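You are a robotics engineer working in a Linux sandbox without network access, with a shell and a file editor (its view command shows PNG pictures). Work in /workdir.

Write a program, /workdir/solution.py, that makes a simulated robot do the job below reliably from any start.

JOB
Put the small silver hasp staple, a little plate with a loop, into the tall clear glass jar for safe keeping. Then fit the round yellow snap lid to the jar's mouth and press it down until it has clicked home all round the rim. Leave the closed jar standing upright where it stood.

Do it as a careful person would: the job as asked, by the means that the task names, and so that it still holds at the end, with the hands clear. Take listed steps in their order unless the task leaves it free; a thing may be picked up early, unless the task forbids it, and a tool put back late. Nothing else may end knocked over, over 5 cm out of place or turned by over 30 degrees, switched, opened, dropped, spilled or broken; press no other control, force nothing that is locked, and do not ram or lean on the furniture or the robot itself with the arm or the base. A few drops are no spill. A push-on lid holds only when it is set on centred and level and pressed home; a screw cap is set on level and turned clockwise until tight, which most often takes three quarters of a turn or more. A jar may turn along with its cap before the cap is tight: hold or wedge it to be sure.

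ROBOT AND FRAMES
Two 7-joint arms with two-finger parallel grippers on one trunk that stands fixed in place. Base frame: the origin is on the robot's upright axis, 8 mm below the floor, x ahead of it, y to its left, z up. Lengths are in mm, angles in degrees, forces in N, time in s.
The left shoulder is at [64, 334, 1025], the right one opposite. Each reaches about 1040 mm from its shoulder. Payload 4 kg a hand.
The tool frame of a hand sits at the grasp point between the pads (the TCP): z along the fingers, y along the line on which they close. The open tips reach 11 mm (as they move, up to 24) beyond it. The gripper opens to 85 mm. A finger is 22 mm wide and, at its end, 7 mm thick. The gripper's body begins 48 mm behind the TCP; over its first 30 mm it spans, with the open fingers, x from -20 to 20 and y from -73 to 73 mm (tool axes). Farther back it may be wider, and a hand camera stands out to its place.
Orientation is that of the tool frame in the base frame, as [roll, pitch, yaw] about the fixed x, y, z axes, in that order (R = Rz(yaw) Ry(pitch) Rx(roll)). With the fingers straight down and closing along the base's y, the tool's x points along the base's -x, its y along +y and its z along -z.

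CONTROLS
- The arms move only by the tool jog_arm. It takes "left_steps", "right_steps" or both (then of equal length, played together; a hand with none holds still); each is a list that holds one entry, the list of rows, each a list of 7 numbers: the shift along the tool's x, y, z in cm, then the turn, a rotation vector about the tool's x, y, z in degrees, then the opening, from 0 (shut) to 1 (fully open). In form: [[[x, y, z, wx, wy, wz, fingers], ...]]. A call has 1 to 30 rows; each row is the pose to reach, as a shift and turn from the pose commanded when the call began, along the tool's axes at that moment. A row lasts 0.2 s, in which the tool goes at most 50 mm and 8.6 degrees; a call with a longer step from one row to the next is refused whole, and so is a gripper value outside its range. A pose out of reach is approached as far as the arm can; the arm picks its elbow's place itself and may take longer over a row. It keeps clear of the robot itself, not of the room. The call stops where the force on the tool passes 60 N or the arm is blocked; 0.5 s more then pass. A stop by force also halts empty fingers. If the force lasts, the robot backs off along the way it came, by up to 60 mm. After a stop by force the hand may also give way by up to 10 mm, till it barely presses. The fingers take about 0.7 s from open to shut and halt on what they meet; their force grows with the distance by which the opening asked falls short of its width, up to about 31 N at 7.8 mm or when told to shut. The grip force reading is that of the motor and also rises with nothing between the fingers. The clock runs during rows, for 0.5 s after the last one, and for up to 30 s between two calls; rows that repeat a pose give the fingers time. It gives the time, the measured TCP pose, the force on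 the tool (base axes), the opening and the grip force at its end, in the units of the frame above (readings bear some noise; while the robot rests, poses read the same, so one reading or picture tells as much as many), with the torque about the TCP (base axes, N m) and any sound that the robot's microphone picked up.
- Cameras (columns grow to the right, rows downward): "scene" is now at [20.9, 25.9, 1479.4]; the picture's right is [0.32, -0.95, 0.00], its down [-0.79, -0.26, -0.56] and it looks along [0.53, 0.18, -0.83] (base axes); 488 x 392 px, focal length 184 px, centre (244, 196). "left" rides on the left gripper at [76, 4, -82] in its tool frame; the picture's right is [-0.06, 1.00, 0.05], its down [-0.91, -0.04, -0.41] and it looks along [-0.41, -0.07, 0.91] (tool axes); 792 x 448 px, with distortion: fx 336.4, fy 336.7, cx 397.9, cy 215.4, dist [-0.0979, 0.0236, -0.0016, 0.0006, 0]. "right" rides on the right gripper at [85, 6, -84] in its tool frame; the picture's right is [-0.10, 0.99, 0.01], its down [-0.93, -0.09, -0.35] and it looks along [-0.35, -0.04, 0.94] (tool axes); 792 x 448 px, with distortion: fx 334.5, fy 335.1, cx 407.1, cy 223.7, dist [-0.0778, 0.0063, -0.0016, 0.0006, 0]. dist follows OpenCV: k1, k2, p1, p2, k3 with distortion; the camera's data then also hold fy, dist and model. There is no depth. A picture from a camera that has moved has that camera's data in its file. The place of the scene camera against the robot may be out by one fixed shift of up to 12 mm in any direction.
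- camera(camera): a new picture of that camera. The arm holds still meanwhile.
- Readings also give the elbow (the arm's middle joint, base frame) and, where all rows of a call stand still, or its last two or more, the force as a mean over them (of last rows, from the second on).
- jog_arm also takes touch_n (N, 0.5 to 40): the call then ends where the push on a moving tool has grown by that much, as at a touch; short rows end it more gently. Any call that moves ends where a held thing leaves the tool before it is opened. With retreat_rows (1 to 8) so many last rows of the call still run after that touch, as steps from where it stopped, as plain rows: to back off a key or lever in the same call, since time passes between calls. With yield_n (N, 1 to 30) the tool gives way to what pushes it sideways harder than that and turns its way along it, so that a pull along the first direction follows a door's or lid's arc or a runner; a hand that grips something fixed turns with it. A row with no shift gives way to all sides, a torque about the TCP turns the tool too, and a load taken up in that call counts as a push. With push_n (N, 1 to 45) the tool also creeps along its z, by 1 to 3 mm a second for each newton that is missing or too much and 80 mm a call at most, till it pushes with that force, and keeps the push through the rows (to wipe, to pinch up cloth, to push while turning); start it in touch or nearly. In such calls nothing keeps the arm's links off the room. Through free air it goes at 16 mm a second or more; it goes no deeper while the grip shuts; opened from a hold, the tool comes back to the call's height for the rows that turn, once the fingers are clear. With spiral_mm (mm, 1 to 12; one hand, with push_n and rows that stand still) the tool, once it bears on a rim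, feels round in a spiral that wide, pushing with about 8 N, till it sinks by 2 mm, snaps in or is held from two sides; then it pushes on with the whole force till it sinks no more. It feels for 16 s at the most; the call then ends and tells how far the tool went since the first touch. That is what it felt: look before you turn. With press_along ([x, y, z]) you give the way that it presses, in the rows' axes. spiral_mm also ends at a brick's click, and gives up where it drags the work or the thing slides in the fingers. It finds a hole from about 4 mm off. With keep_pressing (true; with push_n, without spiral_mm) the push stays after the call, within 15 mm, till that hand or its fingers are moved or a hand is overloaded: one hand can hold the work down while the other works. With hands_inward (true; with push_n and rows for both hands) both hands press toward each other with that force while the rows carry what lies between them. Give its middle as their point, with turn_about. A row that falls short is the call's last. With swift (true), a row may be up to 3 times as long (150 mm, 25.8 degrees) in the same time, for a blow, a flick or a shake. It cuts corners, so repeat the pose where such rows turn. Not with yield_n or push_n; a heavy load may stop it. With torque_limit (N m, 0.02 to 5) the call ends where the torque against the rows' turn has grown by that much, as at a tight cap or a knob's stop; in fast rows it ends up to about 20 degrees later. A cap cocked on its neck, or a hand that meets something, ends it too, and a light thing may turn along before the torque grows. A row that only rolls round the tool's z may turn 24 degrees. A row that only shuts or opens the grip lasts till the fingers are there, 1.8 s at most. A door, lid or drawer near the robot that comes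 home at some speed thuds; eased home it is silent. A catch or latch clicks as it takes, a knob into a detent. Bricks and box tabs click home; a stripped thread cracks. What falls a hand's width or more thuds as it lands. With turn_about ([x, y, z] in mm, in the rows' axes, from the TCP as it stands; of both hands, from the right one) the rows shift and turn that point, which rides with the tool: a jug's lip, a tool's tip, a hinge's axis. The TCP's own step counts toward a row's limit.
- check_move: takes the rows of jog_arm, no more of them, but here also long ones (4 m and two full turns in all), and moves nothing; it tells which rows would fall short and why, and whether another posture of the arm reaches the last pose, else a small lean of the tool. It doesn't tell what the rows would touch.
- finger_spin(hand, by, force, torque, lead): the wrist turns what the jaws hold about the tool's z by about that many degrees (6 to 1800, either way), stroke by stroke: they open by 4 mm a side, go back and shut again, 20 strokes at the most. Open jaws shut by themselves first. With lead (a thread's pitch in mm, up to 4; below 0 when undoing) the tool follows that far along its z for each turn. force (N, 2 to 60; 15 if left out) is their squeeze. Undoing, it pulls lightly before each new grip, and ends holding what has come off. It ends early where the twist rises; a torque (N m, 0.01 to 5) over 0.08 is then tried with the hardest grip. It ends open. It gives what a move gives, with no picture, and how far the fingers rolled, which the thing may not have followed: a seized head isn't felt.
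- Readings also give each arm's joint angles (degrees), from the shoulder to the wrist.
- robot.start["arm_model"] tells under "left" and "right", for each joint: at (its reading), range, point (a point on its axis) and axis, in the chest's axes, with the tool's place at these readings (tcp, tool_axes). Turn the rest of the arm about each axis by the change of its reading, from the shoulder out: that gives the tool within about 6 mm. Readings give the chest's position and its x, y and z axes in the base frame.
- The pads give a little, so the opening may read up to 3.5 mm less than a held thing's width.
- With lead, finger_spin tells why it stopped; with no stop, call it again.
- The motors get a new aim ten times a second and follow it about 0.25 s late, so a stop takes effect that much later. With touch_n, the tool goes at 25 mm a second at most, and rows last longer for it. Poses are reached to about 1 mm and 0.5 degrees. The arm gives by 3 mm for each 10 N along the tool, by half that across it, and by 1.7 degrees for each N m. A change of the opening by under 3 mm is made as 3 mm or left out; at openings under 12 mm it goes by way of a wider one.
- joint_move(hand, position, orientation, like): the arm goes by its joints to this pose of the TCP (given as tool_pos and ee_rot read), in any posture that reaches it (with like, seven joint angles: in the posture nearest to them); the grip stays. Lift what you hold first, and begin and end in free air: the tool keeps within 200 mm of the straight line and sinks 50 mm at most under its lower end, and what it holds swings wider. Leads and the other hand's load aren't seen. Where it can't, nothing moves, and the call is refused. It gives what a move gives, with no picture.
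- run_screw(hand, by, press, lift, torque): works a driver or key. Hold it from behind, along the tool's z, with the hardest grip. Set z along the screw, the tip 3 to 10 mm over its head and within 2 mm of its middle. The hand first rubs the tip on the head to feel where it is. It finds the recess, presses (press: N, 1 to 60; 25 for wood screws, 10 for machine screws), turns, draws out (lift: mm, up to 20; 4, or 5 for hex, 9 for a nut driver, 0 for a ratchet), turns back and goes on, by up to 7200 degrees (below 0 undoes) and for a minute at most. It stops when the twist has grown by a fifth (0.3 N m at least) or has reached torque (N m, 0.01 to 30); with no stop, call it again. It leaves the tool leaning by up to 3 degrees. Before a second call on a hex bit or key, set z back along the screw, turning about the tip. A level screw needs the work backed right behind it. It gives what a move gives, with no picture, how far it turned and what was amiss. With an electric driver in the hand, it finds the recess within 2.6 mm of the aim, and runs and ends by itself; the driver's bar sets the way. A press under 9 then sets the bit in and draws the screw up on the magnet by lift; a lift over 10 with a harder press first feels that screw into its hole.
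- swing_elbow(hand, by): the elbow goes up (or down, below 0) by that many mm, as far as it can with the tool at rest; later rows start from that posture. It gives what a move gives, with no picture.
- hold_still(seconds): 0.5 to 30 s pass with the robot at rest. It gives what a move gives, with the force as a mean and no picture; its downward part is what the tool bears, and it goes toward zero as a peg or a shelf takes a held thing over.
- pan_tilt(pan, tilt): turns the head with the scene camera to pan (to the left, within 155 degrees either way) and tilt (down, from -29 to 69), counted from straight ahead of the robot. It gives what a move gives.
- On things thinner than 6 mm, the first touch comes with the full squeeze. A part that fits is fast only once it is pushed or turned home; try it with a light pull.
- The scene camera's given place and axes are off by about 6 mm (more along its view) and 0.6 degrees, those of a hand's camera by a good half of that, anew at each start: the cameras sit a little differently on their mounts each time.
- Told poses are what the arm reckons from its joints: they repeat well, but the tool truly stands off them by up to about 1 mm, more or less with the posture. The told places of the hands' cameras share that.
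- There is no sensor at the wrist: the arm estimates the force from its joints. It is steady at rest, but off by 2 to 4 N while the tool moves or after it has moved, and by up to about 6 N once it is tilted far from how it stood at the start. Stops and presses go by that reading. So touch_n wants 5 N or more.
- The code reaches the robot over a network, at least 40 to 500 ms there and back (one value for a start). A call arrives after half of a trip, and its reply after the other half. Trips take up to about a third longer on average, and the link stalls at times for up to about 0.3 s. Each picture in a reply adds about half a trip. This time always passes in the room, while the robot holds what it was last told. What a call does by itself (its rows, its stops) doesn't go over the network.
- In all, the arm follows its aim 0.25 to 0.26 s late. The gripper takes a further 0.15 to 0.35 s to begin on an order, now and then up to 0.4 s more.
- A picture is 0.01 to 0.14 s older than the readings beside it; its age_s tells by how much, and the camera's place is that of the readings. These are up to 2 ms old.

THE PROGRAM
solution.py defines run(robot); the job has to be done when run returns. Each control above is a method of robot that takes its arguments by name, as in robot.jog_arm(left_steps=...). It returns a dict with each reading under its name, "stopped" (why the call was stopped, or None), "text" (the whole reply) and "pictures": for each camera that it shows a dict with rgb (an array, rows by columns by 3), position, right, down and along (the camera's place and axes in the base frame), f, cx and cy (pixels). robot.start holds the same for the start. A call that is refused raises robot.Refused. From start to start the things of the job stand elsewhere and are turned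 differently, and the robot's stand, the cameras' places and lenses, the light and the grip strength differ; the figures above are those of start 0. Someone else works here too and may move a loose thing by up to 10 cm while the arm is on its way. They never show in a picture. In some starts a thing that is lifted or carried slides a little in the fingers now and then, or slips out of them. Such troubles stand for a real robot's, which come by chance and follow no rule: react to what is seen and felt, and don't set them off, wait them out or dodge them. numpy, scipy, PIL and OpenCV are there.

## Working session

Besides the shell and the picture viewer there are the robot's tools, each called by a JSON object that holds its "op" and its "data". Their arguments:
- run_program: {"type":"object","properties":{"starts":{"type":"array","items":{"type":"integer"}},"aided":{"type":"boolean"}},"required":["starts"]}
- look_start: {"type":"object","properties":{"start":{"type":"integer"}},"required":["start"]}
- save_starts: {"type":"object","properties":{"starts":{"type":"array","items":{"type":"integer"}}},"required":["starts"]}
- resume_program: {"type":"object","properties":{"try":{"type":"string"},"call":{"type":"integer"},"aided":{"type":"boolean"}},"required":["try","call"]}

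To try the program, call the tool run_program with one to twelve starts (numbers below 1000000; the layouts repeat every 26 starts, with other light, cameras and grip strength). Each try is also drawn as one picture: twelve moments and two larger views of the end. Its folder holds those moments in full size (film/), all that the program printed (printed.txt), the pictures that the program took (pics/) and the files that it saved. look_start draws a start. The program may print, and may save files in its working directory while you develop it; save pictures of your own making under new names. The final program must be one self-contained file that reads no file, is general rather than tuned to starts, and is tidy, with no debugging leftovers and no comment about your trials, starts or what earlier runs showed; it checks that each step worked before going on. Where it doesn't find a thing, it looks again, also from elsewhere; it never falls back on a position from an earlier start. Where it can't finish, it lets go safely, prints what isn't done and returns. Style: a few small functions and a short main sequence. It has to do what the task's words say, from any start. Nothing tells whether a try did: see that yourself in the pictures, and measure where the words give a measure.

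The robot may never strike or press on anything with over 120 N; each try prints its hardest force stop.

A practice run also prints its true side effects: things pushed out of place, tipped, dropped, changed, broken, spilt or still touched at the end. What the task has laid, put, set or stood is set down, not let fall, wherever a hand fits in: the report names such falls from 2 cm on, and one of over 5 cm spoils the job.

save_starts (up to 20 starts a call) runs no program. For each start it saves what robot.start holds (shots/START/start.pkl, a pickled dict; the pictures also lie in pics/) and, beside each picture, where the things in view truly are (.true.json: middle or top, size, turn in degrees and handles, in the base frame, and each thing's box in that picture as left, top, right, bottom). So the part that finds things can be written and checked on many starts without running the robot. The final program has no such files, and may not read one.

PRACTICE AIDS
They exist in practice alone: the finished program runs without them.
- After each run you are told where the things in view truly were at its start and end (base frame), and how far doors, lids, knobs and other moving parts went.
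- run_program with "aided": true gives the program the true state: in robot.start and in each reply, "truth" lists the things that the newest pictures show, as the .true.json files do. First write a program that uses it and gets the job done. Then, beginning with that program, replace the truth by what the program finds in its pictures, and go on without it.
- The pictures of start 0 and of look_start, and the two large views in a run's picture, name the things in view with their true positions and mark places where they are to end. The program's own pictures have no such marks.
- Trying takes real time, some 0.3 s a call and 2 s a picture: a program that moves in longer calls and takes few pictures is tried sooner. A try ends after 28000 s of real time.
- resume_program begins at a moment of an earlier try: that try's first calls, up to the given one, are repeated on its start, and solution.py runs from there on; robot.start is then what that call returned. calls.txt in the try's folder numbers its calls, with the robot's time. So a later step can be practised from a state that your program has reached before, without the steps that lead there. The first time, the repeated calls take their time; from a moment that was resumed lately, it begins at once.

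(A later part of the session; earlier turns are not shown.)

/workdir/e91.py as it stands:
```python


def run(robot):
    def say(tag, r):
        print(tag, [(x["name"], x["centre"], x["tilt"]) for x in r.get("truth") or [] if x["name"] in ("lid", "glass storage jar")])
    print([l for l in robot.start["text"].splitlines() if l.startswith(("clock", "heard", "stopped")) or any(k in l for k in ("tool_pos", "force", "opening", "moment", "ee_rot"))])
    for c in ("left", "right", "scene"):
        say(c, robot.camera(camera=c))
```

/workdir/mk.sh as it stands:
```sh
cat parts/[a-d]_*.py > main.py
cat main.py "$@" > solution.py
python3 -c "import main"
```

View /workdir/tmp/a.png

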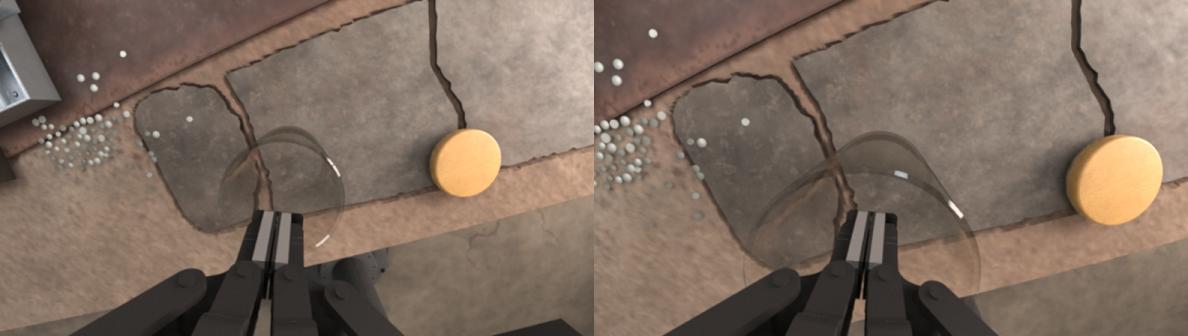

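{"op": "resume_program", "data": {"try": "095_start52060", "call": 98, "aided": true}}

```text
start 52060: the program ran to its end; ended at 239 s after 3 calls; force stops 0; side effects: none; picture: runs/096_start52060/film.png
truly, at the start (base frame, mm): hasp staple middle [661.0, 178.0, 790.0], turned 2.0 degrees; glass storage jar middle [699.0, 2.0, 862.0], turned -57.0 degrees; lid middle [617.0, -139.0, 792.0], turned -67.0 degrees
truly, at the end (base frame, mm): glass storage jar middle [699.0, 2.0, 862.0], turned -57.0 degrees; lid middle [699.0, 2.0, 947.0], turned -69.0 degrees; old punched disc middle [774.0, 289.0, 780.0], turned 17.0 degrees; old punched disc middle [765.0, 292.0, 780.0], turned 55.0 degrees; punched disc middle [812.0, 276.0, 780.0], turned 110.0 degrees; punched disc middle [768.0, 307.0, 780.0], turned 155.0 degrees; punched disc middle [797.0, 358.0, 780.0], turned -77.0 degrees; punched disc middle [814.0, 359.0, 780.0], turned 164.0 degrees; old punched disc middle [830.0, 353.0, 780.0], turned -54.0 degrees; punched disc middle [792.0, 369.0, 780.0], turned -72.0 degrees; punched disc middle [783.0, 378.0, 780.0], turned -45.0 degrees; hole punch middle [1060.0, -46.0, 789.0], turned 1.0 degrees; old punched disc middle [808.0, 389.0, 780.0], turned -48.0 degrees
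truly, parts that move: hinge leaf turns from 0 (shut) to -180 (open) degrees: 0 at the start, 0 to 0 on the way, 0 at the end; hinge leaf turns from 0 (shut) to -180 (open) degrees: -86.8 at the start, -86.8 to -86.8 on the way, -86.8 at the end; hinge leaf turns from 0 (shut) to -180 (open) degrees: 0 at the start, 0 to 0 on the way, 0 at the end; hinge leaf turns from 0 (shut) to -180 (open) degrees: 0 at the start, 0 to 0 on the way, 0 at the end; hinge leaf turns from 0 (shut) to -180 (open) degrees: 0 at the start, 0 to 0 on the way, 0 at the end; hinge leaf turns from 0 (shut) to -180 (open) degrees: -58.9 at the start, -58.9 to -58.9 on the way, -58.9 at the end; left drawer slides from 0 (shut) to 330 (open) mm: 0 at the start, 0 to 0 on the way, 0 at the end; hinge leaf turns from 0 (shut) to -180 (open) degrees: 0 at the start, 0 to 0 on the way, 0 at the end
['clock: 237.8', 'left_tool_pos: [698.0, 39.1, 1019.8]', 'left_ee_rot: [-180.0, -50.1, -83.8]', 'left_wrist_force: [-1.0, -1.0, 0.9]', 'left_moment: [0.23, -0.12, 0.11]', 'left_opening: 85.0', 'left_grasp_force: 0.0', 'right_tool_pos: [698.3, -33.9, 1019.8]', 'right_ee_rot: [179.9, -50.0, 84.1]', 'right_wrist_force: [1.0, 1.0, 0.5]', 'right_moment: [-0.16, 0.02, 0.1]', 'right_opening: 85.3', 'right_grasp_force: 0.2']
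left [('glass storage jar', [699.0, 2.0, 862.0], 0), ('lid', [699.0, 2.0, 947.0], 0)]
right [('glass storage jar', [699.0, 2.0, 862.0], 0), ('lid', [699.0, 2.0, 947.0], 0)]
scene [('glass storage jar', [699.0, 2.0, 862.0], 0), ('lid', [699.0, 2.0, 947.0], 0)]
```

{"op": "resume_program", "data": {"try": "095_start52063", "call": 141, "aided": true}}

```text
start 52063: the program ran to its end; ended at 386 s after 3 calls; force stops 0; side effects: none; picture: runs/097_start52063/film.png
truly, at the start (base frame, mm): hasp staple middle [712.0, 135.0, 786.0], turned -56.0 degrees; glass storage jar middle [591.0, -30.0, 857.0], turned -179.0 degrees
truly, at the end (base frame, mm): hasp staple middle [601.0, -35.0, 791.0], turned -125.0 degrees; glass storage jar middle [591.0, -30.0, 857.0], turned -178.0 degrees; lid middle [591.0, -30.0, 942.0], turned -37.0 degrees
truly, parts that move: hinge leaf turns from 0 (shut) to -180 (open) degrees: -86.7 at the start, -86.7 to -86.7 on the way, -86.7 at the end; hinge leaf turns from 0 (shut) to -180 (open) degrees: 0 at the start, 0 to 0 on the way, 0 at the end; hinge leaf turns from 0 (shut) to -180 (open) degrees: 0 at the start, 0 to 0 on the way, 0 at the end; hinge leaf turns from 0 (shut) to -180 (open) degrees: 0 at the start, 0 to 0 on the way, 0 at the end; hinge leaf turns from 0 (shut) to -180 (open) degrees: -18.4 at the start, -18.4 to -18.4 on the way, -18.4 at the end; hinge leaf turns from 0 (shut) to -180 (open) degrees: -58.8 at the start, -58.8 to -58.8 on the way, -58.8 at the end; hinge leaf turns from 0 (shut) to -180 (open) degrees: 0 at the start, 0 to 0 on the way, 0 at the end; left drawer slides from 0 (shut) to 330 (open) mm: 0 at the start, 0 to 0 on the way, 0 at the end
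['clock: 385.4', 'left_tool_pos: [589.2, 6.5, 1015.2]', 'left_ee_rot: [179.9, -50.1, -83.8]', 'left_wrist_force: [-2.4, -0.3, -0.8]', 'left_moment: [-0.34, -0.21, 0.25]', 'left_opening: 85.1', 'left_grasp_force: 0.1', 'right_tool_pos: [589.0, -67.8, 1014.9]', 'right_ee_rot: [179.8, -49.9, 84.1]', 'right_wrist_force: [2.2, -0.7, 1.3]', 'right_moment: [-0.05, 0.36, 0.28]', 'right_opening: 85.1', 'right_grasp_force: 0.0']
left [('glass storage jar', [591.0, -30.0, 857.0], 0), ('lid', [591.0, -30.0, 942.0], 0)]
right [('glass storage jar', [591.0, -30.0, 857.0], 0), ('lid', [591.0, -30.0, 942.0], 0)]
scene [('glass storage jar', [591.0, -30.0, 857.0], 0), ('lid', [591.0, -30.0, 942.0], 0)]
```

{"op": "resume_program", "data": {"try": "095_start52064", "call": 121, "aided": true}}

```text
start 52064: the program ran to its end; ended at 302 s after 3 calls; force stops 0; side effects: none; picture: runs/098_start52064/film.png
truly, at the start (base frame, mm): hasp staple middle [696.0, 297.0, 798.0], turned 58.0 degrees; glass storage jar middle [759.0, 12.0, 869.0], turned -14.0 degrees
truly, at the end (base frame, mm): glass storage jar middle [759.0, 12.0, 869.0], turned -15.0 degrees; lid middle [759.0, 12.0, 954.0], turned -88.0 degrees; hole punch middle [1118.0, 11.0, 796.0], turned 5.0 degrees
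truly, parts that move: hinge leaf turns from 0 (shut) to -180 (open) degrees: 0 at the start, 0 to 0 on the way, 0 at the end; hinge leaf turns from 0 (shut) to -180 (open) degrees: 0 at the start, 0 to 0 on the way, 0 at the end; hinge leaf turns from 0 (shut) to -180 (open) degrees: -14.5 at the start, -14.5 to -14.5 on the way, -14.5 at the end; hinge leaf turns from 0 (shut) to -180 (open) degrees: -58.9 at the start, -58.9 to -58.9 on the way, -58.9 at the end; hinge leaf turns from 0 (shut) to -180 (open) degrees: -86.8 at the start, -86.8 to -86.8 on the way, -86.8 at the end; hinge leaf turns from 0 (shut) to -180 (open) degrees: 0 at the start, 0 to 0 on the way, 0 at the end; hinge leaf turns from 0 (shut) to -180 (open) degrees: -53.9 at the start, -53.9 to -53.9 on the way, -53.9 at the end; left drawer slides from 0 (shut) to 330 (open) mm: 0 at the start, 0 to 0 on the way, 0 at the end
['clock: 302.0', 'left_tool_pos: [757.5, 48.1, 1028.2]', 'left_ee_rot: [-179.8, -49.9, -84.0]', 'left_wrist_force: [0.1, 0.9, -2.5]', 'left_moment: [-0.22, -0.21, -0.24]', 'left_opening: 84.8', 'left_grasp_force: 0.2', 'right_tool_pos: [757.8, -25.4, 1027.7]', 'right_ee_rot: [-179.7, -50.0, 83.7]', 'right_wrist_force: [2.2, -1.2, 1.5]', 'right_moment: [0.03, 0.12, 0.05]', 'right_opening: 85.3', 'right_grasp_force: 0.1']
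left [('glass storage jar', [759.0, 12.0, 869.0], 0), ('lid', [759.0, 12.0, 954.0], 0)]
right [('glass storage jar', [759.0, 12.0, 869.0], 0), ('lid', [759.0, 12.0, 954.0], 0)]
scene [('glass storage jar', [759.0, 12.0, 869.0], 0), ('lid', [759.0, 12.0, 954.0], 0)]
```

```bash
cd /workdir; sh mk.sh; cmp solution.py solution_095.py && echo same
```

```text
same
```

{"op": "run_program", "data": {"starts": [52070,52071,52072,52073,52074,52075,52076,52077,52078,52079,52080,52081]}}

```text
start 52070: the program ran to its end; ended at 422 s after 151 calls; force stops 0; side effects: none; picture: runs/099_start52070/film.png
truly, at the start (base frame, mm): hasp staple middle [751.0, 5.0, 796.0], turned -73.0 degrees; glass storage jar middle [752.0, -78.0, 868.0], turned -136.0 degrees
truly, at the end (base frame, mm): hasp staple middle [770.0, -86.0, 801.0], turned -120.0 degrees; glass storage jar middle [753.0, -78.0, 868.0], turned -136.0 degrees; steel backing bar middle [901.0, 479.0, 800.0], turned -93.0 degrees; small tin middle [711.0, 706.0, 816.0], turned -93.0 degrees; sheet offcut middle [845.0, -667.0, 791.0], turned -101.0 degrees; lid middle [753.0, -78.0, 953.0], turned -54.0 degrees; spare bolt guide middle [982.0, -552.0, 790.0], turned -18.0 degrees; rivet snap middle [943.0, -651.0, 800.0], turned 145.0 degrees; front bolt guide middle [1007.0, -585.0, 834.0], slid to 41.4 (shut 29.0, open 85.0); spare bolt guide middle [1010.0, -509.0, 791.0], turned 2.0 degrees; front bolt guide middle [1010.0, -594.0, 819.0], slid to 29.0 (shut 29.0, open 85.0)
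truly, parts that move: hinge leaf turns from 0 (shut) to -180 (open) degrees: 0 at the start, 0 to 0 on the way, 0 at the end; hinge leaf turns from 0 (shut) to -180 (open) degrees: 0 at the start, 0 to 0 on the way, 0 at the end; hinge leaf turns from 0 (shut) to -180 (open) degrees: -86.7 at the start, -86.7 to -86.7 on the way, -86.7 at the end; hinge leaf turns from 0 (shut) to -180 (open) degrees: 0 at the start, 0 to 0 on the way, 0 at the end; hinge leaf turns from 0 (shut) to -180 (open) degrees: 0 at the start, 0 to 0 on the way, 0 at the end; hinge leaf turns from 0 (shut) to -180 (open) degrees: 0 at the start, 0 to 0 on the way, 0 at the end; front bolt guide slides from 29 (shut) to 85 (open) mm: 41.4 at the start, 29 to 41.4 on the way, 29 at the end; left drawer slides from 0 (shut) to 330 (open) mm: 0 at the start, 0 to 0 on the way, 0 at the end
stow_staple: the staple is not seen where it was sought
stow_staple: the staple has slipped from the fingers
Done: the staple is in the jar and the lid has snapped home.

start 52071: the program ran to its end; ended at 319 s after 123 calls; force stops 0; side effects: none; picture: runs/099_start52071/film.png
truly, at the start (base frame, mm): hasp staple middle [601.0, 294.0, 798.0], turned 124.0 degrees; glass storage jar middle [798.0, 238.0, 869.0], turned -177.0 degrees
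truly, at the end (base frame, mm): hasp staple middle [805.0, 237.0, 803.0], turned 81.0 degrees; glass storage jar middle [798.0, 238.0, 869.0], turned -178.0 degrees; lid middle [798.0, 238.0, 954.0], turned -89.0 degrees; punched disc middle [761.0, 337.0, 788.0], turned 37.0 degrees; steel backing bar middle [818.0, 598.0, 800.0], turned -87.0 degrees; old punched disc middle [820.0, 345.0, 788.0], turned -86.0 degrees; old punched disc middle [802.0, 322.0, 788.0], turned -22.0 degrees; old punched disc middle [849.0, 352.0, 788.0], turned -71.0 degrees; old punched disc middle [845.0, 342.0, 788.0], turned -72.0 degrees; old punched disc middle [839.0, 333.0, 788.0], turned -84.0 degrees; old punched disc middle [847.0, 331.0, 788.0], turned -7.0 degrees; old punched disc middle [840.0, 321.0, 788.0], turned -54.0 degrees; sheet offcut middle [882.0, -548.0, 792.0], turned -95.0 degrees; old punched disc middle [863.0, 349.0, 788.0], turned -35.0 degrees; punched disc middle [894.0, 364.0, 788.0], turned -43.0 degrees; hinge leaf middle [895.0, -560.0, 791.0], turned to 0.0 degrees (shut 0.0, open -180.0)
truly, parts that move: hinge leaf turns from 0 (shut) to -180 (open) degrees: 0 at the start, 0 to 0 on the way, 0 at the end; hinge leaf turns from 0 (shut) to -180 (open) degrees: -87.1 at the start, -87.1 to -87.1 on the way, -87.1 at the end; hinge leaf turns from 0 (shut) to -180 (open) degrees: 0 at the start, 0 to 0 on the way, 0 at the end; hinge leaf turns from 0 (shut) to -180 (open) degrees: 0 at the start, 0 to 0 on the way, 0 at the end; hinge leaf turns from 0 (shut) to -180 (open) degrees: 0 at the start, 0 to 0 on the way, 0 at the end; hinge leaf turns from 0 (shut) to -180 (open) degrees: 0 at the start, 0 to 0 on the way, 0 at the end; hinge leaf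 turns from 0 (shut) to -180 (open) degrees: 0 at the start, 0 to 0 on the way, 0 at the end; front bolt guide slides from 29 (shut) to 85 (open) mm: 41.4 at the start, 29 to 46.4 on the way, 29 at the end
stow_staple: the staple is not seen where it was sought
Done: the staple is in the jar and the lid has snapped home.

start 52072: the program ran to its end; ended at 464 s after 151 calls; force stops 0; side effects: none; picture: runs/099_start52072/film.png
truly, at the start (base frame, mm): hasp staple middle [650.0, 44.0, 783.0], turned 41.0 degrees; glass storage jar middle [749.0, -152.0, 854.0], turned -99.0 degrees
truly, at the end (base frame, mm): hasp staple middle [771.0, -166.0, 788.0], turned 86.0 degrees; glass storage jar middle [749.0, -152.0, 854.0], turned -99.0 degrees; lid middle [749.0, -152.0, 939.0], turned -92.0 degrees; steel backing bar middle [858.0, 448.0, 785.0], turned -94.0 degrees; small tin middle [671.0, 678.0, 802.0], turned -94.0 degrees; sheet offcut middle [786.0, -696.0, 778.0], turned -102.0 degrees; rivet middle [948.0, -469.0, 774.0], turned -88.0 degrees; spare bolt guide middle [926.0, -584.0, 777.0], turned 161.0 degrees; front bolt guide middle [951.0, -617.0, 820.0], slid to 41.4 (shut 29.0, open 85.0); spare bolt guide middle [954.0, -541.0, 777.0], turned 1.0 degrees; rivet snap middle [885.0, -682.0, 787.0], turned 144.0 degrees; spare bolt guide middle [945.0, -677.0, 834.0], turned -74.0 degrees; spare bolt guide middle [975.0, -606.0, 809.0], turned -16.0 degrees; ball-pein hammer middle [915.0, -517.0, 785.0], turned 35.0 degrees; sliding bolt middle [981.0, -662.0, 826.0], turned 164.0 degrees; rivet middle [994.0, -506.0, 774.0], turned 53.0 degrees
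truly, parts that move: front bolt guide slides from 29 (shut) to 85 (open) mm: 41.4 at the start, 29 to 41.4 on the way, 41.4 at the end; hinge leaf turns from 0 (shut) to -180 (open) degrees: 0 at the start, 0 to 0 on the way, 0 at the end; hinge leaf turns from 0 (shut) to -180 (open) degrees: 0 at the start, 0 to 0 on the way, 0 at the end; hinge leaf turns from 0 (shut) to -180 (open) degrees: -86.8 at the start, -86.8 to -86.8 on the way, -86.8 at the end; hinge leaf turns from 0 (shut) to -180 (open) degrees: 0 at the start, 0 to 0 on the way, 0 at the end; hinge leaf turns from 0 (shut) to -180 (open) degrees: 0 at the start, 0 to 0 on the way, 0 at the end; left drawer slides from 0 (shut) to 330 (open) mm: 0 at the start, 0 to 0 on the way, 0 at the end; rear bolt guide slides from -85 (shut) to -21 (open) mm: -72.1 at the start, -72.1 to -72.1 on the way, -72.1 at the end
stow_staple: the staple is not seen where it was sought
stow_staple: the staple has slipped from the fingers
Done: the staple is in the jar and the lid has snapped home.

start 52073: the program ran to its end; ended at 326 s after 122 calls; force stops 0; side effects: none; picture: runs/099_start52073/film.png
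truly, at the start (base frame, mm): hasp staple middle [688.0, 129.0, 790.0], turned 109.0 degrees; glass storage jar middle [769.0, -27.0, 861.0], turned 78.0 degrees; lid middle [678.0, -238.0, 791.0], turned -94.0 degrees
truly, at the end (base frame, mm): hasp staple middle [782.0, -31.0, 795.0], turned 79.0 degrees; glass storage jar middle [769.0, -27.0, 861.0], turned 78.0 degrees; small tin middle [710.0, 702.0, 809.0], turned -94.0 degrees; steel backing bar middle [896.0, 472.0, 792.0], turned -94.0 degrees; sheet offcut middle [821.0, -672.0, 784.0], turned -102.0 degrees; spare bolt guide middle [961.0, -560.0, 784.0], turned 161.0 degrees; front bolt guide middle [985.0, -593.0, 827.0], slid to 41.4 (shut 29.0, open 85.0); rivet snap middle [920.0, -658.0, 794.0], turned 144.0 degrees; spare bolt guide middle [989.0, -517.0, 784.0], turned 1.0 degrees; front bolt guide middle [988.0, -603.0, 812.0], slid to 29.0 (shut 29.0, open 85.0); spare bolt guide middle [1010.0, -582.0, 816.0], turned -16.0 degrees; sliding bolt middle [1015.0, -638.0, 833.0], turned 164.0 degrees; lid middle [769.0, -27.0, 946.0], turned -95.0 degrees
truly, parts that move: hinge leaf turns from 0 (shut) to -180 (open) degrees: 0 at the start, 0 to 0 on the way, 0 at the end; hinge leaf turns from 0 (shut) to -180 (open) degrees: 0 at the start, 0 to 0 on the way, 0 at the end; left drawer slides from 0 (shut) to 330 (open) mm: 0 at the start, 0 to 0 on the way, 0 at the end; front bolt guide slides from 29 (shut) to 85 (open) mm: 41.4 at the start, 29 to 41.4 on the way, 29 at the end; hinge leaf turns from 0 (shut) to -180 (open) degrees: -14 at the start, -14 to -14 on the way, -14 at the end
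stow_staple: the staple is not seen where it was sought
Done: the staple is in the jar and the lid has snapped home.

start 52074: the program ran to its end; ended at 240 s after 101 calls; force stops 0; side effects: none; picture: runs/099_start52074/film.png
truly, at the start (base frame, mm): hasp staple middle [695.0, 269.0, 792.0], turned -79.0 degrees; glass storage jar middle [845.0, 18.0, 863.0], turned -140.0 degrees
truly, at the end (base frame, mm): hasp staple middle [874.0, 8.0, 797.0], turned -112.0 degrees; glass storage jar middle [845.0, 18.0, 863.0], turned -140.0 degrees; small tin middle [699.0, 682.0, 811.0], turned -92.0 degrees; steel backing bar middle [895.0, 461.0, 795.0], turned -92.0 degrees; sheet offcut middle [874.0, -686.0, 787.0], turned -100.0 degrees; rivet middle [1025.0, -452.0, 783.0], turned -85.0 degrees; spare bolt guide middle [1009.0, -567.0, 786.0], turned 163.0 degrees
truly, parts that move: hinge leaf turns from 0 (shut) to -180 (open) degrees: -14.2 at the start, -14.2 to -14.2 on the way, -14.2 at the end; hinge leaf turns from 0 (shut) to -180 (open) degrees: 0 at the start, 0 to 0 on the way, 0 at the end; hinge leaf turns from 0 (shut) to -180 (open) degrees: 0 at the start, 0 to 0 on the way, 0 at the end; left drawer slides from 0 (shut) to 330 (open) mm: 0 at the start, 0 to 0 on the way, 0 at the end
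Done: the staple is in the jar and the lid has snapped home.

start 52075: the program ran to its end; ended at 258 s after 101 calls; force stops 0; side effects: none; picture: runs/099_start52075/film.png
truly, at the start (base frame, mm): hasp staple middle [584.0, 113.0, 787.0], turned 57.0 degrees; glass storage jar middle [603.0, 30.0, 859.0], turned 80.0 degrees
truly, at the end (base frame, mm): hasp staple middle [581.0, 46.0, 791.0], turned 62.0 degrees; glass storage jar middle [605.0, 30.0, 859.0], turned 79.0 degrees; steel backing bar middle [851.0, 489.0, 791.0], turned -92.0 degrees; small tin middle [654.0, 710.0, 807.0], turned -92.0 degrees; sheet offcut middle [831.0, -658.0, 782.0], turned -100.0 degrees; front bolt guide middle [990.0, -571.0, 825.0], slid to 41.4 (shut 29.0, open 85.0); spare bolt guide middle [965.0, -539.0, 781.0], turned -17.0 degrees; rivet snap middle [928.0, -639.0, 791.0], turned 147.0 degrees; rivet middle [981.0, -424.0, 779.0], turned -85.0 degrees; spare bolt guide middle [990.0, -495.0, 782.0], turned 4.0 degrees; front bolt guide middle [993.0, -581.0, 810.0], slid to 29.0 (shut 29.0, open 85.0); spare bolt guide middle [1014.0, -559.0, 814.0], turned -13.0 degrees; sliding bolt middle [1022.0, -615.0, 830.0], turned 167.0 degrees
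truly, parts that move: hinge leaf turns from 0 (shut) to -180 (open) degrees: 0 at the start, 0 to 0 on the way, 0 at the end; hinge leaf turns from 0 (shut) to -180 (open) degrees: 0 at the start, 0 to 0 on the way, 0 at the end; left drawer slides from 0 (shut) to 330 (open) mm: 0 at the start, 0 to 0 on the way, 0 at the end; front bolt guide slides from 29 (shut) to 85 (open) mm: 41.4 at the start, 29 to 41.4 on the way, 29 at the end; hinge leaf turns from 0 (shut) to -180 (open) degrees: -85.9 at the start, -85.9 to -85.9 on the way, -85.9 at the end; hinge leaf turns from 0 (shut) to -180 (open) degrees: 0 at the start, 0 to 0 on the way, 0 at the end; hinge leaf turns from 0 (shut) to -180 (open) degrees: -19.8 at the start, -19.8 to -19.8 on the way, -19.8 at the end
Done: the staple is in the jar and the lid has snapped home.

start 52076: the program ran to its end; ended at 234 s after 101 calls; force stops 0; side effects: none; picture: runs/099_start52076/film.png
truly, at the start (base frame, mm): hasp staple middle [642.0, 42.0, 792.0], turned -89.0 degrees; glass storage jar middle [779.0, 12.0, 863.0], turned -10.0 degrees; lid middle [696.0, -196.0, 794.0], turned -63.0 degrees
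truly, at the end (base frame, mm): hasp staple middle [791.0, 8.0, 797.0], turned -114.0 degrees; glass storage jar middle [779.0, 13.0, 863.0], turned -10.0 degrees; steel backing bar middle [861.0, 567.0, 795.0], turned -86.0 degrees; small tin middle [645.0, 769.0, 811.0], turned -86.0 degrees; sheet offcut middle [944.0, -577.0, 786.0], turned -94.0 degrees; hinge leaf middle [959.0, -590.0, 785.0], turned to 0.0 degrees (shut 0.0, open -180.0)
truly, parts that move: hinge leaf turns from 0 (shut) to -180 (open) degrees: 0 at the start, 0 to 0 on the way, 0 at the end; hinge leaf turns from 0 (shut) to -180 (open) degrees: 0 at the start, 0 to 0 on the way, 0 at the end; hinge leaf turns from 0 (shut) to -180 (open) degrees: -14.2 at the start, -14.2 to -14.2 on the way, -14.2 at the end; hinge leaf turns from 0 (shut) to -180 (open) degrees: -86.7 at the start, -86.7 to -86.7 on the way, -86.7 at the end; hinge leaf turns from 0 (shut) to -180 (open) degrees: 0 at the start, 0 to 0 on the way, 0 at the end; hinge leaf turns from 0 (shut) to -180 (open) degrees: -58.8 at the start, -58.8 to -58.8 on the way, -58.8 at the end; hinge leaf turns from 0 (shut) to -180 (open) degrees: 0 at the start, 0 to 0 on the way, 0 at the end; hinge leaf turns from 0 (shut) to -180 (open) degrees: 0 at the start, 0 to 0 on the way, 0 at the end
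Done: the staple is in the jar and the lid has snapped home.

start 52077: the program ran to its end; ended at 497 s after 177 calls; force stops 0; side effects: none; picture: runs/099_start52077/film.png
truly, at the start (base frame, mm): hasp staple middle [784.0, -13.0, 792.0], turned -166.0 degrees; glass storage jar middle [688.0, -102.0, 863.0], turned 80.0 degrees
truly, at the end (base frame, mm): hasp staple middle [664.0, -100.0, 794.0], turned 55.0 degrees; glass storage jar middle [688.0, -101.0, 863.0], turned 80.0 degrees; steel backing bar middle [894.0, 479.0, 794.0], turned -96.0 degrees; small tin middle [714.0, 713.0, 811.0], turned -96.0 degrees; lid middle [688.0, -101.0, 949.0], turned -94.0 degrees; sheet offcut middle [794.0, -664.0, 787.0], turned -104.0 degrees; spare bolt guide middle [936.0, -554.0, 786.0], turned -21.0 degrees; front bolt guide middle [959.0, -588.0, 830.0], slid to 41.4 (shut 29.0, open 85.0); rivet snap middle [892.0, -651.0, 796.0], turned 143.0 degrees; rivet middle [960.0, -440.0, 784.0], turned -91.0 degrees; spare bolt guide middle [965.0, -512.0, 787.0], turned 0.0 degrees; front bolt guide middle [962.0, -598.0, 814.0], slid to 29.0 (shut 29.0, open 85.0); spare bolt guide middle [984.0, -577.0, 819.0], turned -17.0 degrees; sliding bolt middle [988.0, -633.0, 835.0], turned 163.0 degrees; ball-pein hammer middle [926.0, -487.0, 794.0], turned 33.0 degrees; sliding bolt middle [999.0, -625.0, 813.0], turned 92.0 degrees
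truly, parts that move: hinge leaf turns from 0 (shut) to -180 (open) degrees: 0 at the start, 0 to 0 on the way, 0 at the end; hinge leaf turns from 0 (shut) to -180 (open) degrees: 0 at the start, 0 to 0 on the way, 0 at the end; front bolt guide slides from 29 (shut) to 85 (open) mm: 41.4 at the start, 29 to 41.4 on the way, 29 at the end; left drawer slides from 0 (shut) to 330 (open) mm: 0 at the start, 0 to 0 on the way, 0 at the end; rear bolt guide slides from -85 (shut) to -21 (open) mm: -72.1 at the start, -72.1 to -72.1 on the way, -72.1 at the end; hinge leaf turns from 0 (shut) to -180 (open) degrees: -86.6 at the start, -86.6 to -86.6 on the way, -86.6 at the end; hinge leaf turns from 0 (shut) to -180 (open) degrees: 0 at the start, 0 to 0 on the way, 0 at the end; hinge leaf turns from 0 (shut) to -180 (open) degrees: 0 at the start, 0 to 0 on the way, 0 at the end
stow_staple: the staple has slipped from the fingers
stow_staple: the staple has slipped from the fingers
Done: the staple is in the jar and the lid has snapped home.

start 52078: the program ran to its end; ended at 227 s after 100 calls; force stops 0; side effects: none; picture: runs/099_start52078/film.png
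truly, at the start (base frame, mm): hasp staple middle [734.0, 145.0, 798.0], turned 78.0 degrees; glass storage jar middle [607.0, 160.0, 870.0], turned 164.0 degrees; lid middle [713.0, -156.0, 800.0], turned -83.0 degrees
truly, at the end (base frame, mm): hasp staple middle [612.0, 157.0, 803.0], turned 72.0 degrees; glass storage jar middle [607.0, 160.0, 870.0], turned 163.0 degrees; steel backing bar middle [789.0, 583.0, 801.0], turned -83.0 degrees; lid middle [607.0, 160.0, 955.0], turned -83.0 degrees; sheet offcut middle [937.0, -554.0, 793.0], turned -91.0 degrees; punched disc middle [823.0, 232.0, 788.0], turned -46.0 degrees; hinge leaf middle [952.0, -566.0, 791.0], turned to 0.0 degrees (shut 0.0, open -180.0); small tin middle [562.0, 773.0, 818.0], turned -83.0 degrees; hinge leaf middle [957.0, -588.0, 803.0], turned to 0.0 degrees (shut 0.0, open -180.0); black hinge middle [955.0, -567.0, 789.0], turned -123.0 degrees; black hinge middle [958.0, -590.0, 801.0], turned -132.0 degrees; hinge leaf middle [961.0, -617.0, 798.0], turned to 0.0 degrees (shut 0.0, open -180.0); black hinge middle [961.0, -617.0, 795.0], turned -140.0 degrees; hinge leaf middle [974.0, -600.0, 797.0], turned to -45.2 degrees (shut 0.0, open -180.0); black hinge middle [974.0, -599.0, 789.0], turned -149.0 degrees; short door panel middle [1053.0, 629.0, 901.0], turned -79.0 degrees
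truly, parts that move: hinge leaf turns from 0 (shut) to -180 (open) degrees: 0 at the start, 0 to 0 on the way, 0 at the end; hinge leaf turns from 0 (shut) to -180 (open) degrees: 0 at the start, 0 to 0 on the way, 0 at the end; hinge leaf turns from 0 (shut) to -180 (open) degrees: -14.5 at the start, -14.5 to -14.5 on the way, -14.5 at the end; hinge leaf turns from 0 (shut) to -180 (open) degrees: -86.8 at the start, -86.8 to -86.8 on the way, -86.8 at the end; hinge leaf turns from 0 (shut) to -180 (open) degrees: 0 at the start, 0 to 0 on the way, 0 at the end; left drawer slides from 0 (shut) to 330 (open) mm: 0 at the start, 0 to 0 on the way, 0 at the end; hinge leaf turns from 0 (shut) to -180 (open) degrees: 0 at the start, 0 to 0 on the way, 0 at the end; hinge leaf turns from 0 (shut) to -180 (open) degrees: 0 at the start, 0 to 0 on the way, 0 at the end
Done: the staple is in the jar and the lid has snapped home.

start 52079: the program ran to its end; ended at 277 s after 100 calls; force stops 0; side effects: none; picture: runs/099_start52079/film.png
truly, at the start (base frame, mm): hasp staple middle [777.0, 283.0, 785.0], turned 75.0 degrees; glass storage jar middle [737.0, -33.0, 856.0], turned -55.0 degrees
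truly, at the end (base frame, mm): hasp staple middle [750.0, -40.0, 790.0], turned 62.0 degrees; glass storage jar middle [737.0, -33.0, 856.0], turned -55.0 degrees; small tin middle [778.0, 687.0, 804.0], turned -96.0 degrees; steel backing bar middle [957.0, 452.0, 788.0], turned -96.0 degrees; lid middle [737.0, -33.0, 942.0], turned -95.0 degrees; rivet middle [1017.0, -468.0, 777.0], turned -91.0 degrees; spare bolt guide middle [992.0, -582.0, 779.0], turned -21.0 degrees
truly, parts that move: hinge leaf turns from 0 (shut) to -180 (open) degrees: 0 at the start, 0 to 0 on the way, 0 at the end; hinge leaf turns from 0 (shut) to -180 (open) degrees: -14.5 at the start, -14.5 to -14.5 on the way, -14.5 at the end; hinge leaf turns from 0 (shut) to -180 (open) degrees: -86.8 at the start, -86.8 to -86.8 on the way, -86.8 at the end; hinge leaf turns from 0 (shut) to -180 (open) degrees: 0 at the start, 0 to 0 on the way, 0 at the end
Done: the staple is in the jar and the lid has snapped home.

start 52080: the program ran to its end; ended at 230 s after 101 calls; force stops 0; side effects: none; picture: runs/099_start52080/film.png
truly, at the start (base frame, mm): hasp staple middle [720.0, 370.0, 791.0], turned -52.0 degrees; glass storage jar middle [796.0, 110.0, 863.0], turned -179.0 degrees
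truly, at the end (base frame, mm): hasp staple middle [809.0, 104.0, 796.0], turned -107.0 degrees; glass storage jar middle [796.0, 109.0, 863.0], turned -179.0 degrees; steel backing bar middle [828.0, 618.0, 795.0], turned -84.0 degrees; hinge leaf middle [921.0, -553.0, 788.0], turned to 0.0 degrees (shut 0.0, open -180.0); black hinge middle [924.0, -553.0, 786.0], turned -105.0 degrees; black hinge middle [936.0, -537.0, 784.0], turned -140.0 degrees; hinge leaf middle [938.0, -539.0, 782.0], turned to 0.0 degrees (shut 0.0, open -180.0); lid middle [796.0, 109.0, 948.0], turned -91.0 degrees; hinge leaf middle [949.0, -551.0, 787.0], turned to -18.1 degrees (shut 0.0, open -180.0); black hinge middle [950.0, -552.0, 782.0], turned -142.0 degrees; sheet offcut middle [965.0, -521.0, 786.0], turned -92.0 degrees; black hinge middle [955.0, -575.0, 790.0], turned -109.0 degrees; black hinge middle [965.0, -572.0, 788.0], turned 1.0 degrees; hinge leaf middle [980.0, -533.0, 784.0], turned to 0.0 degrees (shut 0.0, open -180.0); hinge leaf middle [984.0, -555.0, 796.0], turned to 0.0 degrees (shut 0.0, open -180.0); hinge leaf middle [966.0, -610.0, 801.0], turned to -35.8 degrees (shut 0.0, open -180.0)
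truly, parts that move: hinge leaf turns from 0 (shut) to -180 (open) degrees: 0 at the start, 0 to 0 on the way, 0 at the end; hinge leaf turns from 0 (shut) to -180 (open) degrees: 0 at the start, 0 to 0 on the way, 0 at the end; hinge leaf turns from 0 (shut) to -180 (open) degrees: -58.8 at the start, -58.8 to -58.8 on the way, -58.8 at the end; hinge leaf turns from 0 (shut) to -180 (open) degrees: -14.1 at the start, -14.1 to -14.1 on the way, -14.1 at the end; hinge leaf turns from 0 (shut) to -180 (open) degrees: -86.8 at the start, -86.8 to -86.8 on the way, -86.8 at the end; hinge leaf turns from 0 (shut) to -180 (open) degrees: 0 at the start, 0 to 0 on the way, 0 at the end; hinge leaf turns from 0 (shut) to -180 (open) degrees: 0 at the start, 0 to 0 on the way, 0 at the end; hinge leaf turns from 0 (shut) to -180 (open) degrees: 0 at the start, 0 to 0 on the way, 0 at the end
Done: the staple is in the jar and the lid has snapped home.

start 52081: the program ran to its end; ended at 281 s after 116 calls; force stops 0; side effects: none; picture: runs/099_start52081/film.png
truly, at the start (base frame, mm): hasp staple middle [848.0, 78.0, 798.0], turned -124.0 degrees; glass storage jar middle [704.0, -85.0, 869.0], turned 176.0 degrees
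truly, at the end (base frame, mm): hasp staple middle [711.0, -86.0, 803.0], turned -122.0 degrees; glass storage jar middle [704.0, -84.0, 869.0], turned 176.0 degrees; small tin middle [755.0, 649.0, 817.0], turned -97.0 degrees; steel backing bar middle [931.0, 412.0, 800.0], turned -97.0 degrees; lid middle [704.0, -84.0, 955.0], turned -96.0 degrees; rivet middle [978.0, -509.0, 789.0], turned -90.0 degrees; spare bolt guide middle [981.0, -581.0, 793.0], turned -2.0 degrees; front bolt guide middle [974.0, -657.0, 836.0], slid to 41.4 (shut 29.0, open 85.0); rivet snap middle [906.0, -719.0, 802.0], turned 142.0 degrees; ball-pein hammer middle [943.0, -555.0, 800.0], turned 32.0 degrees; spare bolt guide middle [999.0, -646.0, 825.0], turned -19.0 degrees
truly, parts that move: kitchen scale tare button slides from 0 (shut) to 2 (open) mm: -0 at the start, -0 to -0 on the way, -0 at the end; front bolt guide slides from 29 (shut) to 85 (open) mm: 41.4 at the start, 41.4 to 41.4 on the way, 41.4 at the end; hinge leaf turns from 0 (shut) to -180 (open) degrees: 0 at the start, 0 to 0 on the way, 0 at the end; hinge leaf turns from 0 (shut) to -180 (open) degrees: 0 at the start, 0 to 0 on the way, 0 at the end; hinge leaf turns from 0 (shut) to -180 (open) degrees: 0 at the start, 0 to 0 on the way, 0 at the end; hinge leaf turns from 0 (shut) to -180 (open) degrees: -87.1 at the start, -87.1 to -87.1 on the way, -87.1 at the end
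stow_staple: the staple was not heard to land
Done: the staple is in the jar and the lid has snapped home.
```

{"op": "run_program", "data": {"starts": [52082,52083]}}

```text
start 52082: the program ran to its end; ended at 230 s after 100 calls; force stops 0; side effects: none; picture: runs/100_start52082/film.png
truly, at the start (base frame, mm): hasp staple middle [673.0, 41.0, 788.0], turned 179.0 degrees; glass storage jar middle [744.0, -39.0, 860.0], turned 0.0 degrees
truly, at the end (base frame, mm): hasp staple middle [741.0, -37.0, 793.0], turned -119.0 degrees; glass storage jar middle [742.0, -37.0, 860.0], turned 0.0 degrees; small tin middle [730.0, 666.0, 808.0], turned -97.0 degrees; steel backing bar middle [906.0, 428.0, 791.0], turned -97.0 degrees; sheet offcut middle [783.0, -713.0, 783.0], turned -105.0 degrees; rivet middle [954.0, -493.0, 780.0], turned -91.0 degrees; spare bolt guide middle [927.0, -606.0, 782.0], turned -22.0 degrees; front bolt guide middle [950.0, -640.0, 826.0], slid to 41.4 (shut 29.0, open 85.0); spare bolt guide middle [956.0, -564.0, 783.0], turned -2.0 degrees; rivet snap middle [881.0, -702.0, 792.0], turned 142.0 degrees; ball-pein hammer middle [918.0, -538.0, 790.0], turned 32.0 degrees; spare bolt guide middle [974.0, -630.0, 815.0], turned -19.0 degrees; lid middle [742.0, -37.0, 945.0], turned -96.0 degrees; rivet middle [998.0, -532.0, 780.0], turned 51.0 degrees; sliding bolt middle [978.0, -686.0, 831.0], turned 162.0 degrees; rivet middle [1000.0, -570.0, 780.0], turned -10.0 degrees
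truly, parts that move: front bolt guide slides from 29 (shut) to 85 (open) mm: 41.4 at the start, 41.4 to 41.4 on the way, 41.4 at the end; left drawer slides from 0 (shut) to 330 (open) mm: 0 at the start, 0 to 0 on the way, 0 at the end; hinge leaf turns from 0 (shut) to -180 (open) degrees: 0 at the start, 0 to 0 on the way, 0 at the end; hinge leaf turns from 0 (shut) to -180 (open) degrees: 0 at the start, 0 to 0 on the way, 0 at the end; hinge leaf turns from 0 (shut) to -180 (open) degrees: 0 at the start, 0 to 0 on the way, 0 at the end
Done: the staple is in the jar and the lid has snapped home.

start 52083: the program ran to its end; ended at 271 s after 101 calls; force stops 0; side effects: none; picture: runs/100_start52083/film.png
truly, at the start (base frame, mm): hasp staple middle [683.0, 384.0, 788.0], turned 149.0 degrees; glass storage jar middle [765.0, 258.0, 859.0], turned -23.0 degrees
truly, at the end (base frame, mm): hasp staple middle [771.0, 257.0, 793.0], turned 84.0 degrees; glass storage jar middle [765.0, 258.0, 859.0], turned -23.0 degrees; lid middle [765.0, 258.0, 944.0], turned -87.0 degrees; old punched disc middle [839.0, 346.0, 777.0], turned -50.0 degrees; old punched disc middle [820.0, 315.0, 777.0], turned -112.0 degrees; punched disc middle [853.0, 347.0, 777.0], turned -50.0 degrees; old punched disc middle [828.0, 307.0, 777.0], turned -82.0 degrees; black hinge middle [824.0, -633.0, 784.0], turned -152.0 degrees; steel backing bar middle [912.0, 554.0, 791.0], turned -90.0 degrees; punched disc middle [851.0, 310.0, 777.0], turned 170.0 degrees; old punched disc middle [873.0, 317.0, 777.0], turned -4.0 degrees; old punched disc middle [848.0, 289.0, 777.0], turned -28.0 degrees; old punched disc middle [866.0, 278.0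, 777.0], turned -24.0 degrees; sheet offcut middle [917.0, -593.0, 782.0], turned -98.0 degrees; punched disc middle [861.0, 261.0, 777.0], turned -79.0 degrees; small tin middle [710.0, 770.0, 807.0], turned -90.0 degrees
truly, parts that move: hinge leaf turns from 0 (shut) to -180 (open) degrees: 0 at the start, 0 to 0 on the way, 0 at the end; hinge leaf turns from 0 (shut) to -180 (open) degrees: 0 at the start, 0 to 0 on the way, 0 at the end; hinge leaf turns from 0 (shut) to -180 (open) degrees: -14.5 at the start, -14.5 to -14.5 on the way, -14.5 at the end; hinge leaf turns from 0 (shut) to -180 (open) degrees: -86.8 at the start, -86.8 to -86.8 on the way, -86.8 at the end; hinge leaf turns from 0 (shut) to -180 (open) degrees: 0 at the start, 0 to 0 on the way, 0 at the end; hinge leaf turns from 0 (shut) to -180 (open) degrees: -58.9 at the start, -58.9 to -58.9 on the way, -58.9 at the end; hinge leaf turns from 0 (shut) to -180 (open) degrees: 0 at the start, 0 to 0 on the way, 0 at the end; hinge leaf turns from 0 (shut) to -180 (open) degrees: 0 at the start, 0 to 0 on the way, 0 at the end
Done: the staple is in the jar and the lid has snapped home.
```

```bash
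cd /workdir; sh mk.sh e91.py
```

```text
(no output)
```

{"op": "resume_program", "data": {"try": "099_start52074", "call": 100, "aided": true}}

```text
start 52074: the program ran to its end; ended at 237 s after 3 calls; force stops 0; side effects: none; picture: runs/101_start52074/film.png
truly, at the start (base frame, mm): hasp staple middle [695.0, 269.0, 792.0], turned -79.0 degrees; glass storage jar middle [845.0, 18.0, 863.0], turned -140.0 degrees
truly, at the end (base frame, mm): glass storage jar middle [845.0, 18.0, 863.0], turned -140.0 degrees; lid middle [845.0, 18.0, 949.0], turned -92.0 degrees; punched disc middle [928.0, 154.0, 782.0], turned -42.0 degrees; punched disc middle [922.0, 160.0, 782.0], turned -111.0 degrees; punched disc middle [926.0, 179.0, 782.0], turned -15.0 degrees; old punched disc middle [893.0, 201.0, 782.0], turned -9.0 degrees; old punched disc middle [860.0, 211.0, 782.0], turned -103.0 degrees; old punched disc middle [904.0, 203.0, 782.0], turned -76.0 degrees; old punched disc middle [801.0, 213.0, 782.0], turned -55.0 degrees; punched disc middle [811.0, 222.0, 782.0], turned -71.0 degrees; old punched disc middle [908.0, 213.0, 782.0], turned -75.0 degrees; punched disc middle [902.0, 223.0, 782.0], turned -15.0 degrees; old punched disc middle [881.0, 230.0, 782.0], turned -27.0 degrees; old punched disc middle [891.0, 230.0, 782.0], turned -91.0 degrees; old punched disc middle [941.0, 215.0, 782.0], turned 21.0 degrees; punched disc middle [870.0, 242.0, 782.0], turned -82.0 degrees
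truly, parts that move: kitchen scale tare button slides from 0 (shut) to 2 (open) mm: -0 at the start, -0 to -0 on the way, -0 at the end; hinge leaf turns from 0 (shut) to -180 (open) degrees: 0 at the start, 0 to 0 on the way, 0 at the end; hinge leaf turns from 0 (shut) to -180 (open) degrees: -86.9 at the start, -86.9 to -86.9 on the way, -86.9 at the end; hinge leaf turns from 0 (shut) to -180 (open) degrees: -14.2 at the start, -14.2 to -14.2 on the way, -14.2 at the end; hinge leaf turns from 0 (shut) to -180 (open) degrees: 0 at the start, 0 to 0 on the way, 0 at the end; hinge leaf turns from 0 (shut) to -180 (open) degrees: 0 at the start, 0 to 0 on the way, 0 at the end; hinge leaf turns from 0 (shut) to -180 (open) degrees: 0 at the start, 0 to 0 on the way, 0 at the end; left drawer slides from 0 (shut) to 330 (open) mm: 0 at the start, 0 to 0 on the way, 0 at the end
['clock: 236.5', 'left_tool_pos: [840.7, 54.6, 1021.2]', 'left_ee_rot: [-179.8, -50.1, -72.2]', 'left_wrist_force: [2.1, 2.1, 0.1]', 'left_moment: [-0.25, 0.15, -0.34]', 'left_opening: 85.1', 'left_grasp_force: 0.0', 'right_tool_pos: [839.4, -17.9, 1020.1]', 'right_ee_rot: [179.6, -50.2, 72.0]', 'right_wrist_force: [-0.9, 2.3, 0.7]', 'right_moment: [-0.37, -0.16, -0.09]', 'right_opening: 84.7', 'right_grasp_force: 0.0']
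left [('glass storage jar', [845.0, 18.0, 863.0], 0), ('lid', [845.0, 18.0, 949.0], 0)]
right [('glass storage jar', [845.0, 18.0, 863.0], 0), ('lid', [845.0, 18.0, 949.0], 0)]
scene [('glass storage jar', [845.0, 18.0, 863.0], 0), ('lid', [845.0, 18.0, 949.0], 0)]
```

{"op": "resume_program", "data": {"try": "099_start52075", "call": 100, "aided": true}}

```text
start 52075: the program ran to its end; ended at 257 s after 3 calls; force stops 0; side effects: none; picture: runs/102_start52075/film.png
truly, at the start (base frame, mm): hasp staple middle [584.0, 113.0, 787.0], turned 57.0 degrees; glass storage jar middle [603.0, 30.0, 859.0], turned 80.0 degrees
truly, at the end (base frame, mm): glass storage jar middle [605.0, 30.0, 859.0], turned 79.0 degrees; lid middle [605.0, 30.0, 944.0], turned -92.0 degrees; old punched disc middle [771.0, 208.0, 777.0], turned -76.0 degrees; old punched disc middle [807.0, 205.0, 777.0], turned -51.0 degrees; old punched disc middle [779.0, 240.0, 777.0], turned -1.0 degrees; old punched disc middle [811.0, 214.0, 777.0], turned -34.0 degrees; punched disc middle [795.0, 242.0, 777.0], turned -51.0 degrees; old punched disc middle [783.0, 256.0, 777.0], turned 21.0 degrees; punched disc middle [829.0, 205.0, 777.0], turned -1.0 degrees; punched disc middle [866.0, 208.0, 777.0], turned -43.0 degrees; punched disc middle [883.0, 169.0, 777.0], turned -31.0 degrees; punched disc middle [826.0, 270.0, 777.0], turned -82.0 degrees; old punched disc middle [798.0, 297.0, 777.0], turned 38.0 degrees; old punched disc middle [845.0, 247.0, 777.0], turned -75.0 degrees; old punched disc middle [836.0, 258.0, 777.0], turned -27.0 degrees; punched disc middle [884.0, 182.0, 777.0], turned -42.0 degrees
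truly, parts that move: hinge leaf turns from 0 (shut) to -180 (open) degrees: 0 at the start, 0 to 0 on the way, 0 at the end; hinge leaf turns from 0 (shut) to -180 (open) degrees: -85.9 at the start, -85.9 to -85.9 on the way, -85.9 at the end; hinge leaf turns from 0 (shut) to -180 (open) degrees: 0 at the start, 0 to 0 on the way, 0 at the end; front bolt guide slides from 29 (shut) to 85 (open) mm: 41.4 at the start, 41.4 to 41.4 on the way, 41.4 at the end; hinge leaf turns from 0 (shut) to -180 (open) degrees: -19.8 at the start, -19.8 to -19.8 on the way, -19.8 at the end; hinge leaf turns from 0 (shut) to -180 (open) degrees: 0 at the start, 0 to 0 on the way, 0 at the end; hinge leaf turns from 0 (shut) to -180 (open) degrees: 0 at the start, 0 to 0 on the way, 0 at the end; left drawer slides from 0 (shut) to 330 (open) mm: 0 at the start, 0 to 0 on the way, 0 at the end
['clock: 255.0', 'left_tool_pos: [602.6, 68.3, 1016.2]', 'left_ee_rot: [-179.9, -50.0, -84.1]', 'left_wrist_force: [4.7, 3.7, -0.4]', 'left_moment: [-0.36, 0.48, -0.65]', 'left_opening: 85.2', 'left_grasp_force: 0.1', 'right_tool_pos: [602.2, -5.5, 1016.7]', 'right_ee_rot: [180.0, -49.8, 84.0]', 'right_wrist_force: [-0.5, 0.3, 0.6]', 'right_moment: [-0.23, -0.01, -0.09]', 'right_opening: 85.2', 'right_grasp_force: 0.0']
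left [('glass storage jar', [605.0, 30.0, 859.0], 0), ('lid', [605.0, 30.0, 944.0], 0)]
right [('glass storage jar', [605.0, 30.0, 859.0], 0), ('lid', [605.0, 30.0, 944.0], 0)]
scene [('glass storage jar', [605.0, 30.0, 859.0], 0), ('lid', [605.0, 30.0, 944.0], 0)]
```

{"op": "resume_program", "data": {"try": "099_start52076", "call": 100, "aided": true}}

```text
start 52076: the program ran to its end; ended at 231 s after 3 calls; force stops 0; side effects: none; picture: runs/103_start52076/film.png
truly, at the start (base frame, mm): hasp staple middle [642.0, 42.0, 792.0], turned -89.0 degrees; glass storage jar middle [779.0, 12.0, 863.0], turned -10.0 degrees; lid middle [696.0, -196.0, 794.0], turned -63.0 degrees
truly, at the end (base frame, mm): glass storage jar middle [779.0, 13.0, 863.0], turned -10.0 degrees; lid middle [779.0, 13.0, 948.0], turned -65.0 degrees; punched disc middle [904.0, 261.0, 782.0], turned -102.0 degrees; punched disc middle [805.0, 301.0, 781.0], turned -92.0 degrees; old punched disc middle [822.0, 318.0, 782.0], turned 162.0 degrees; old punched disc middle [876.0, 325.0, 781.0], turned -70.0 degrees; punched disc middle [850.0, 357.0, 781.0], turned -71.0 degrees; punched disc middle [900.0, 342.0, 781.0], turned 163.0 degrees; punched disc middle [842.0, 366.0, 781.0], turned 136.0 degrees; old punched disc middle [869.0, 361.0, 781.0], turned -83.0 degrees; punched disc middle [901.0, 366.0, 782.0], turned -46.0 degrees; hole punch middle [1125.0, -53.0, 790.0], turned 1.0 degrees
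truly, parts that move: hinge leaf turns from 0 (shut) to -180 (open) degrees: 0 at the start, 0 to 0 on the way, 0 at the end; hinge leaf turns from 0 (shut) to -180 (open) degrees: 0 at the start, 0 to 0 on the way, 0 at the end; hinge leaf turns from 0 (shut) to -180 (open) degrees: -14.2 at the start, -14.2 to -14.2 on the way, -14.2 at the end; hinge leaf turns from 0 (shut) to -180 (open) degrees: -86.7 at the start, -86.7 to -86.7 on the way, -86.7 at the end; hinge leaf turns from 0 (shut) to -180 (open) degrees: -58.8 at the start, -58.8 to -58.8 on the way, -58.8 at the end; hinge leaf turns from 0 (shut) to -180 (open) degrees: 0 at the start, 0 to 0 on the way, 0 at the end; hinge leaf turns from 0 (shut) to -180 (open) degrees: 0 at the start, 0 to 0 on the way, 0 at the end
['clock: 230.5', 'left_tool_pos: [777.2, 50.3, 1020.4]', 'left_ee_rot: [179.9, -50.1, -84.0]', 'left_wrist_force: [-0.7, 0.0, 0.0]', 'left_moment: [0.05, -0.09, -0.04]', 'left_opening: 85.1', 'left_grasp_force: 0.1', 'right_tool_pos: [777.8, -23.4, 1021.2]', 'right_ee_rot: [179.8, -50.1, 84.2]', 'right_wrist_force: [0.1, 2.7, -2.1]', 'right_moment: [-0.09, 0.18, 0.26]', 'right_opening: 85.1', 'right_grasp_force: 0.1']
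left [('glass storage jar', [779.0, 13.0, 863.0], 0), ('lid', [779.0, 13.0, 948.0], 0)]
right [('glass storage jar', [779.0, 13.0, 863.0], 0), ('lid', [779.0, 13.0, 948.0], 0)]
scene [('glass storage jar', [779.0, 13.0, 863.0], 0), ('lid', [779.0, 13.0, 948.0], 0)]
```

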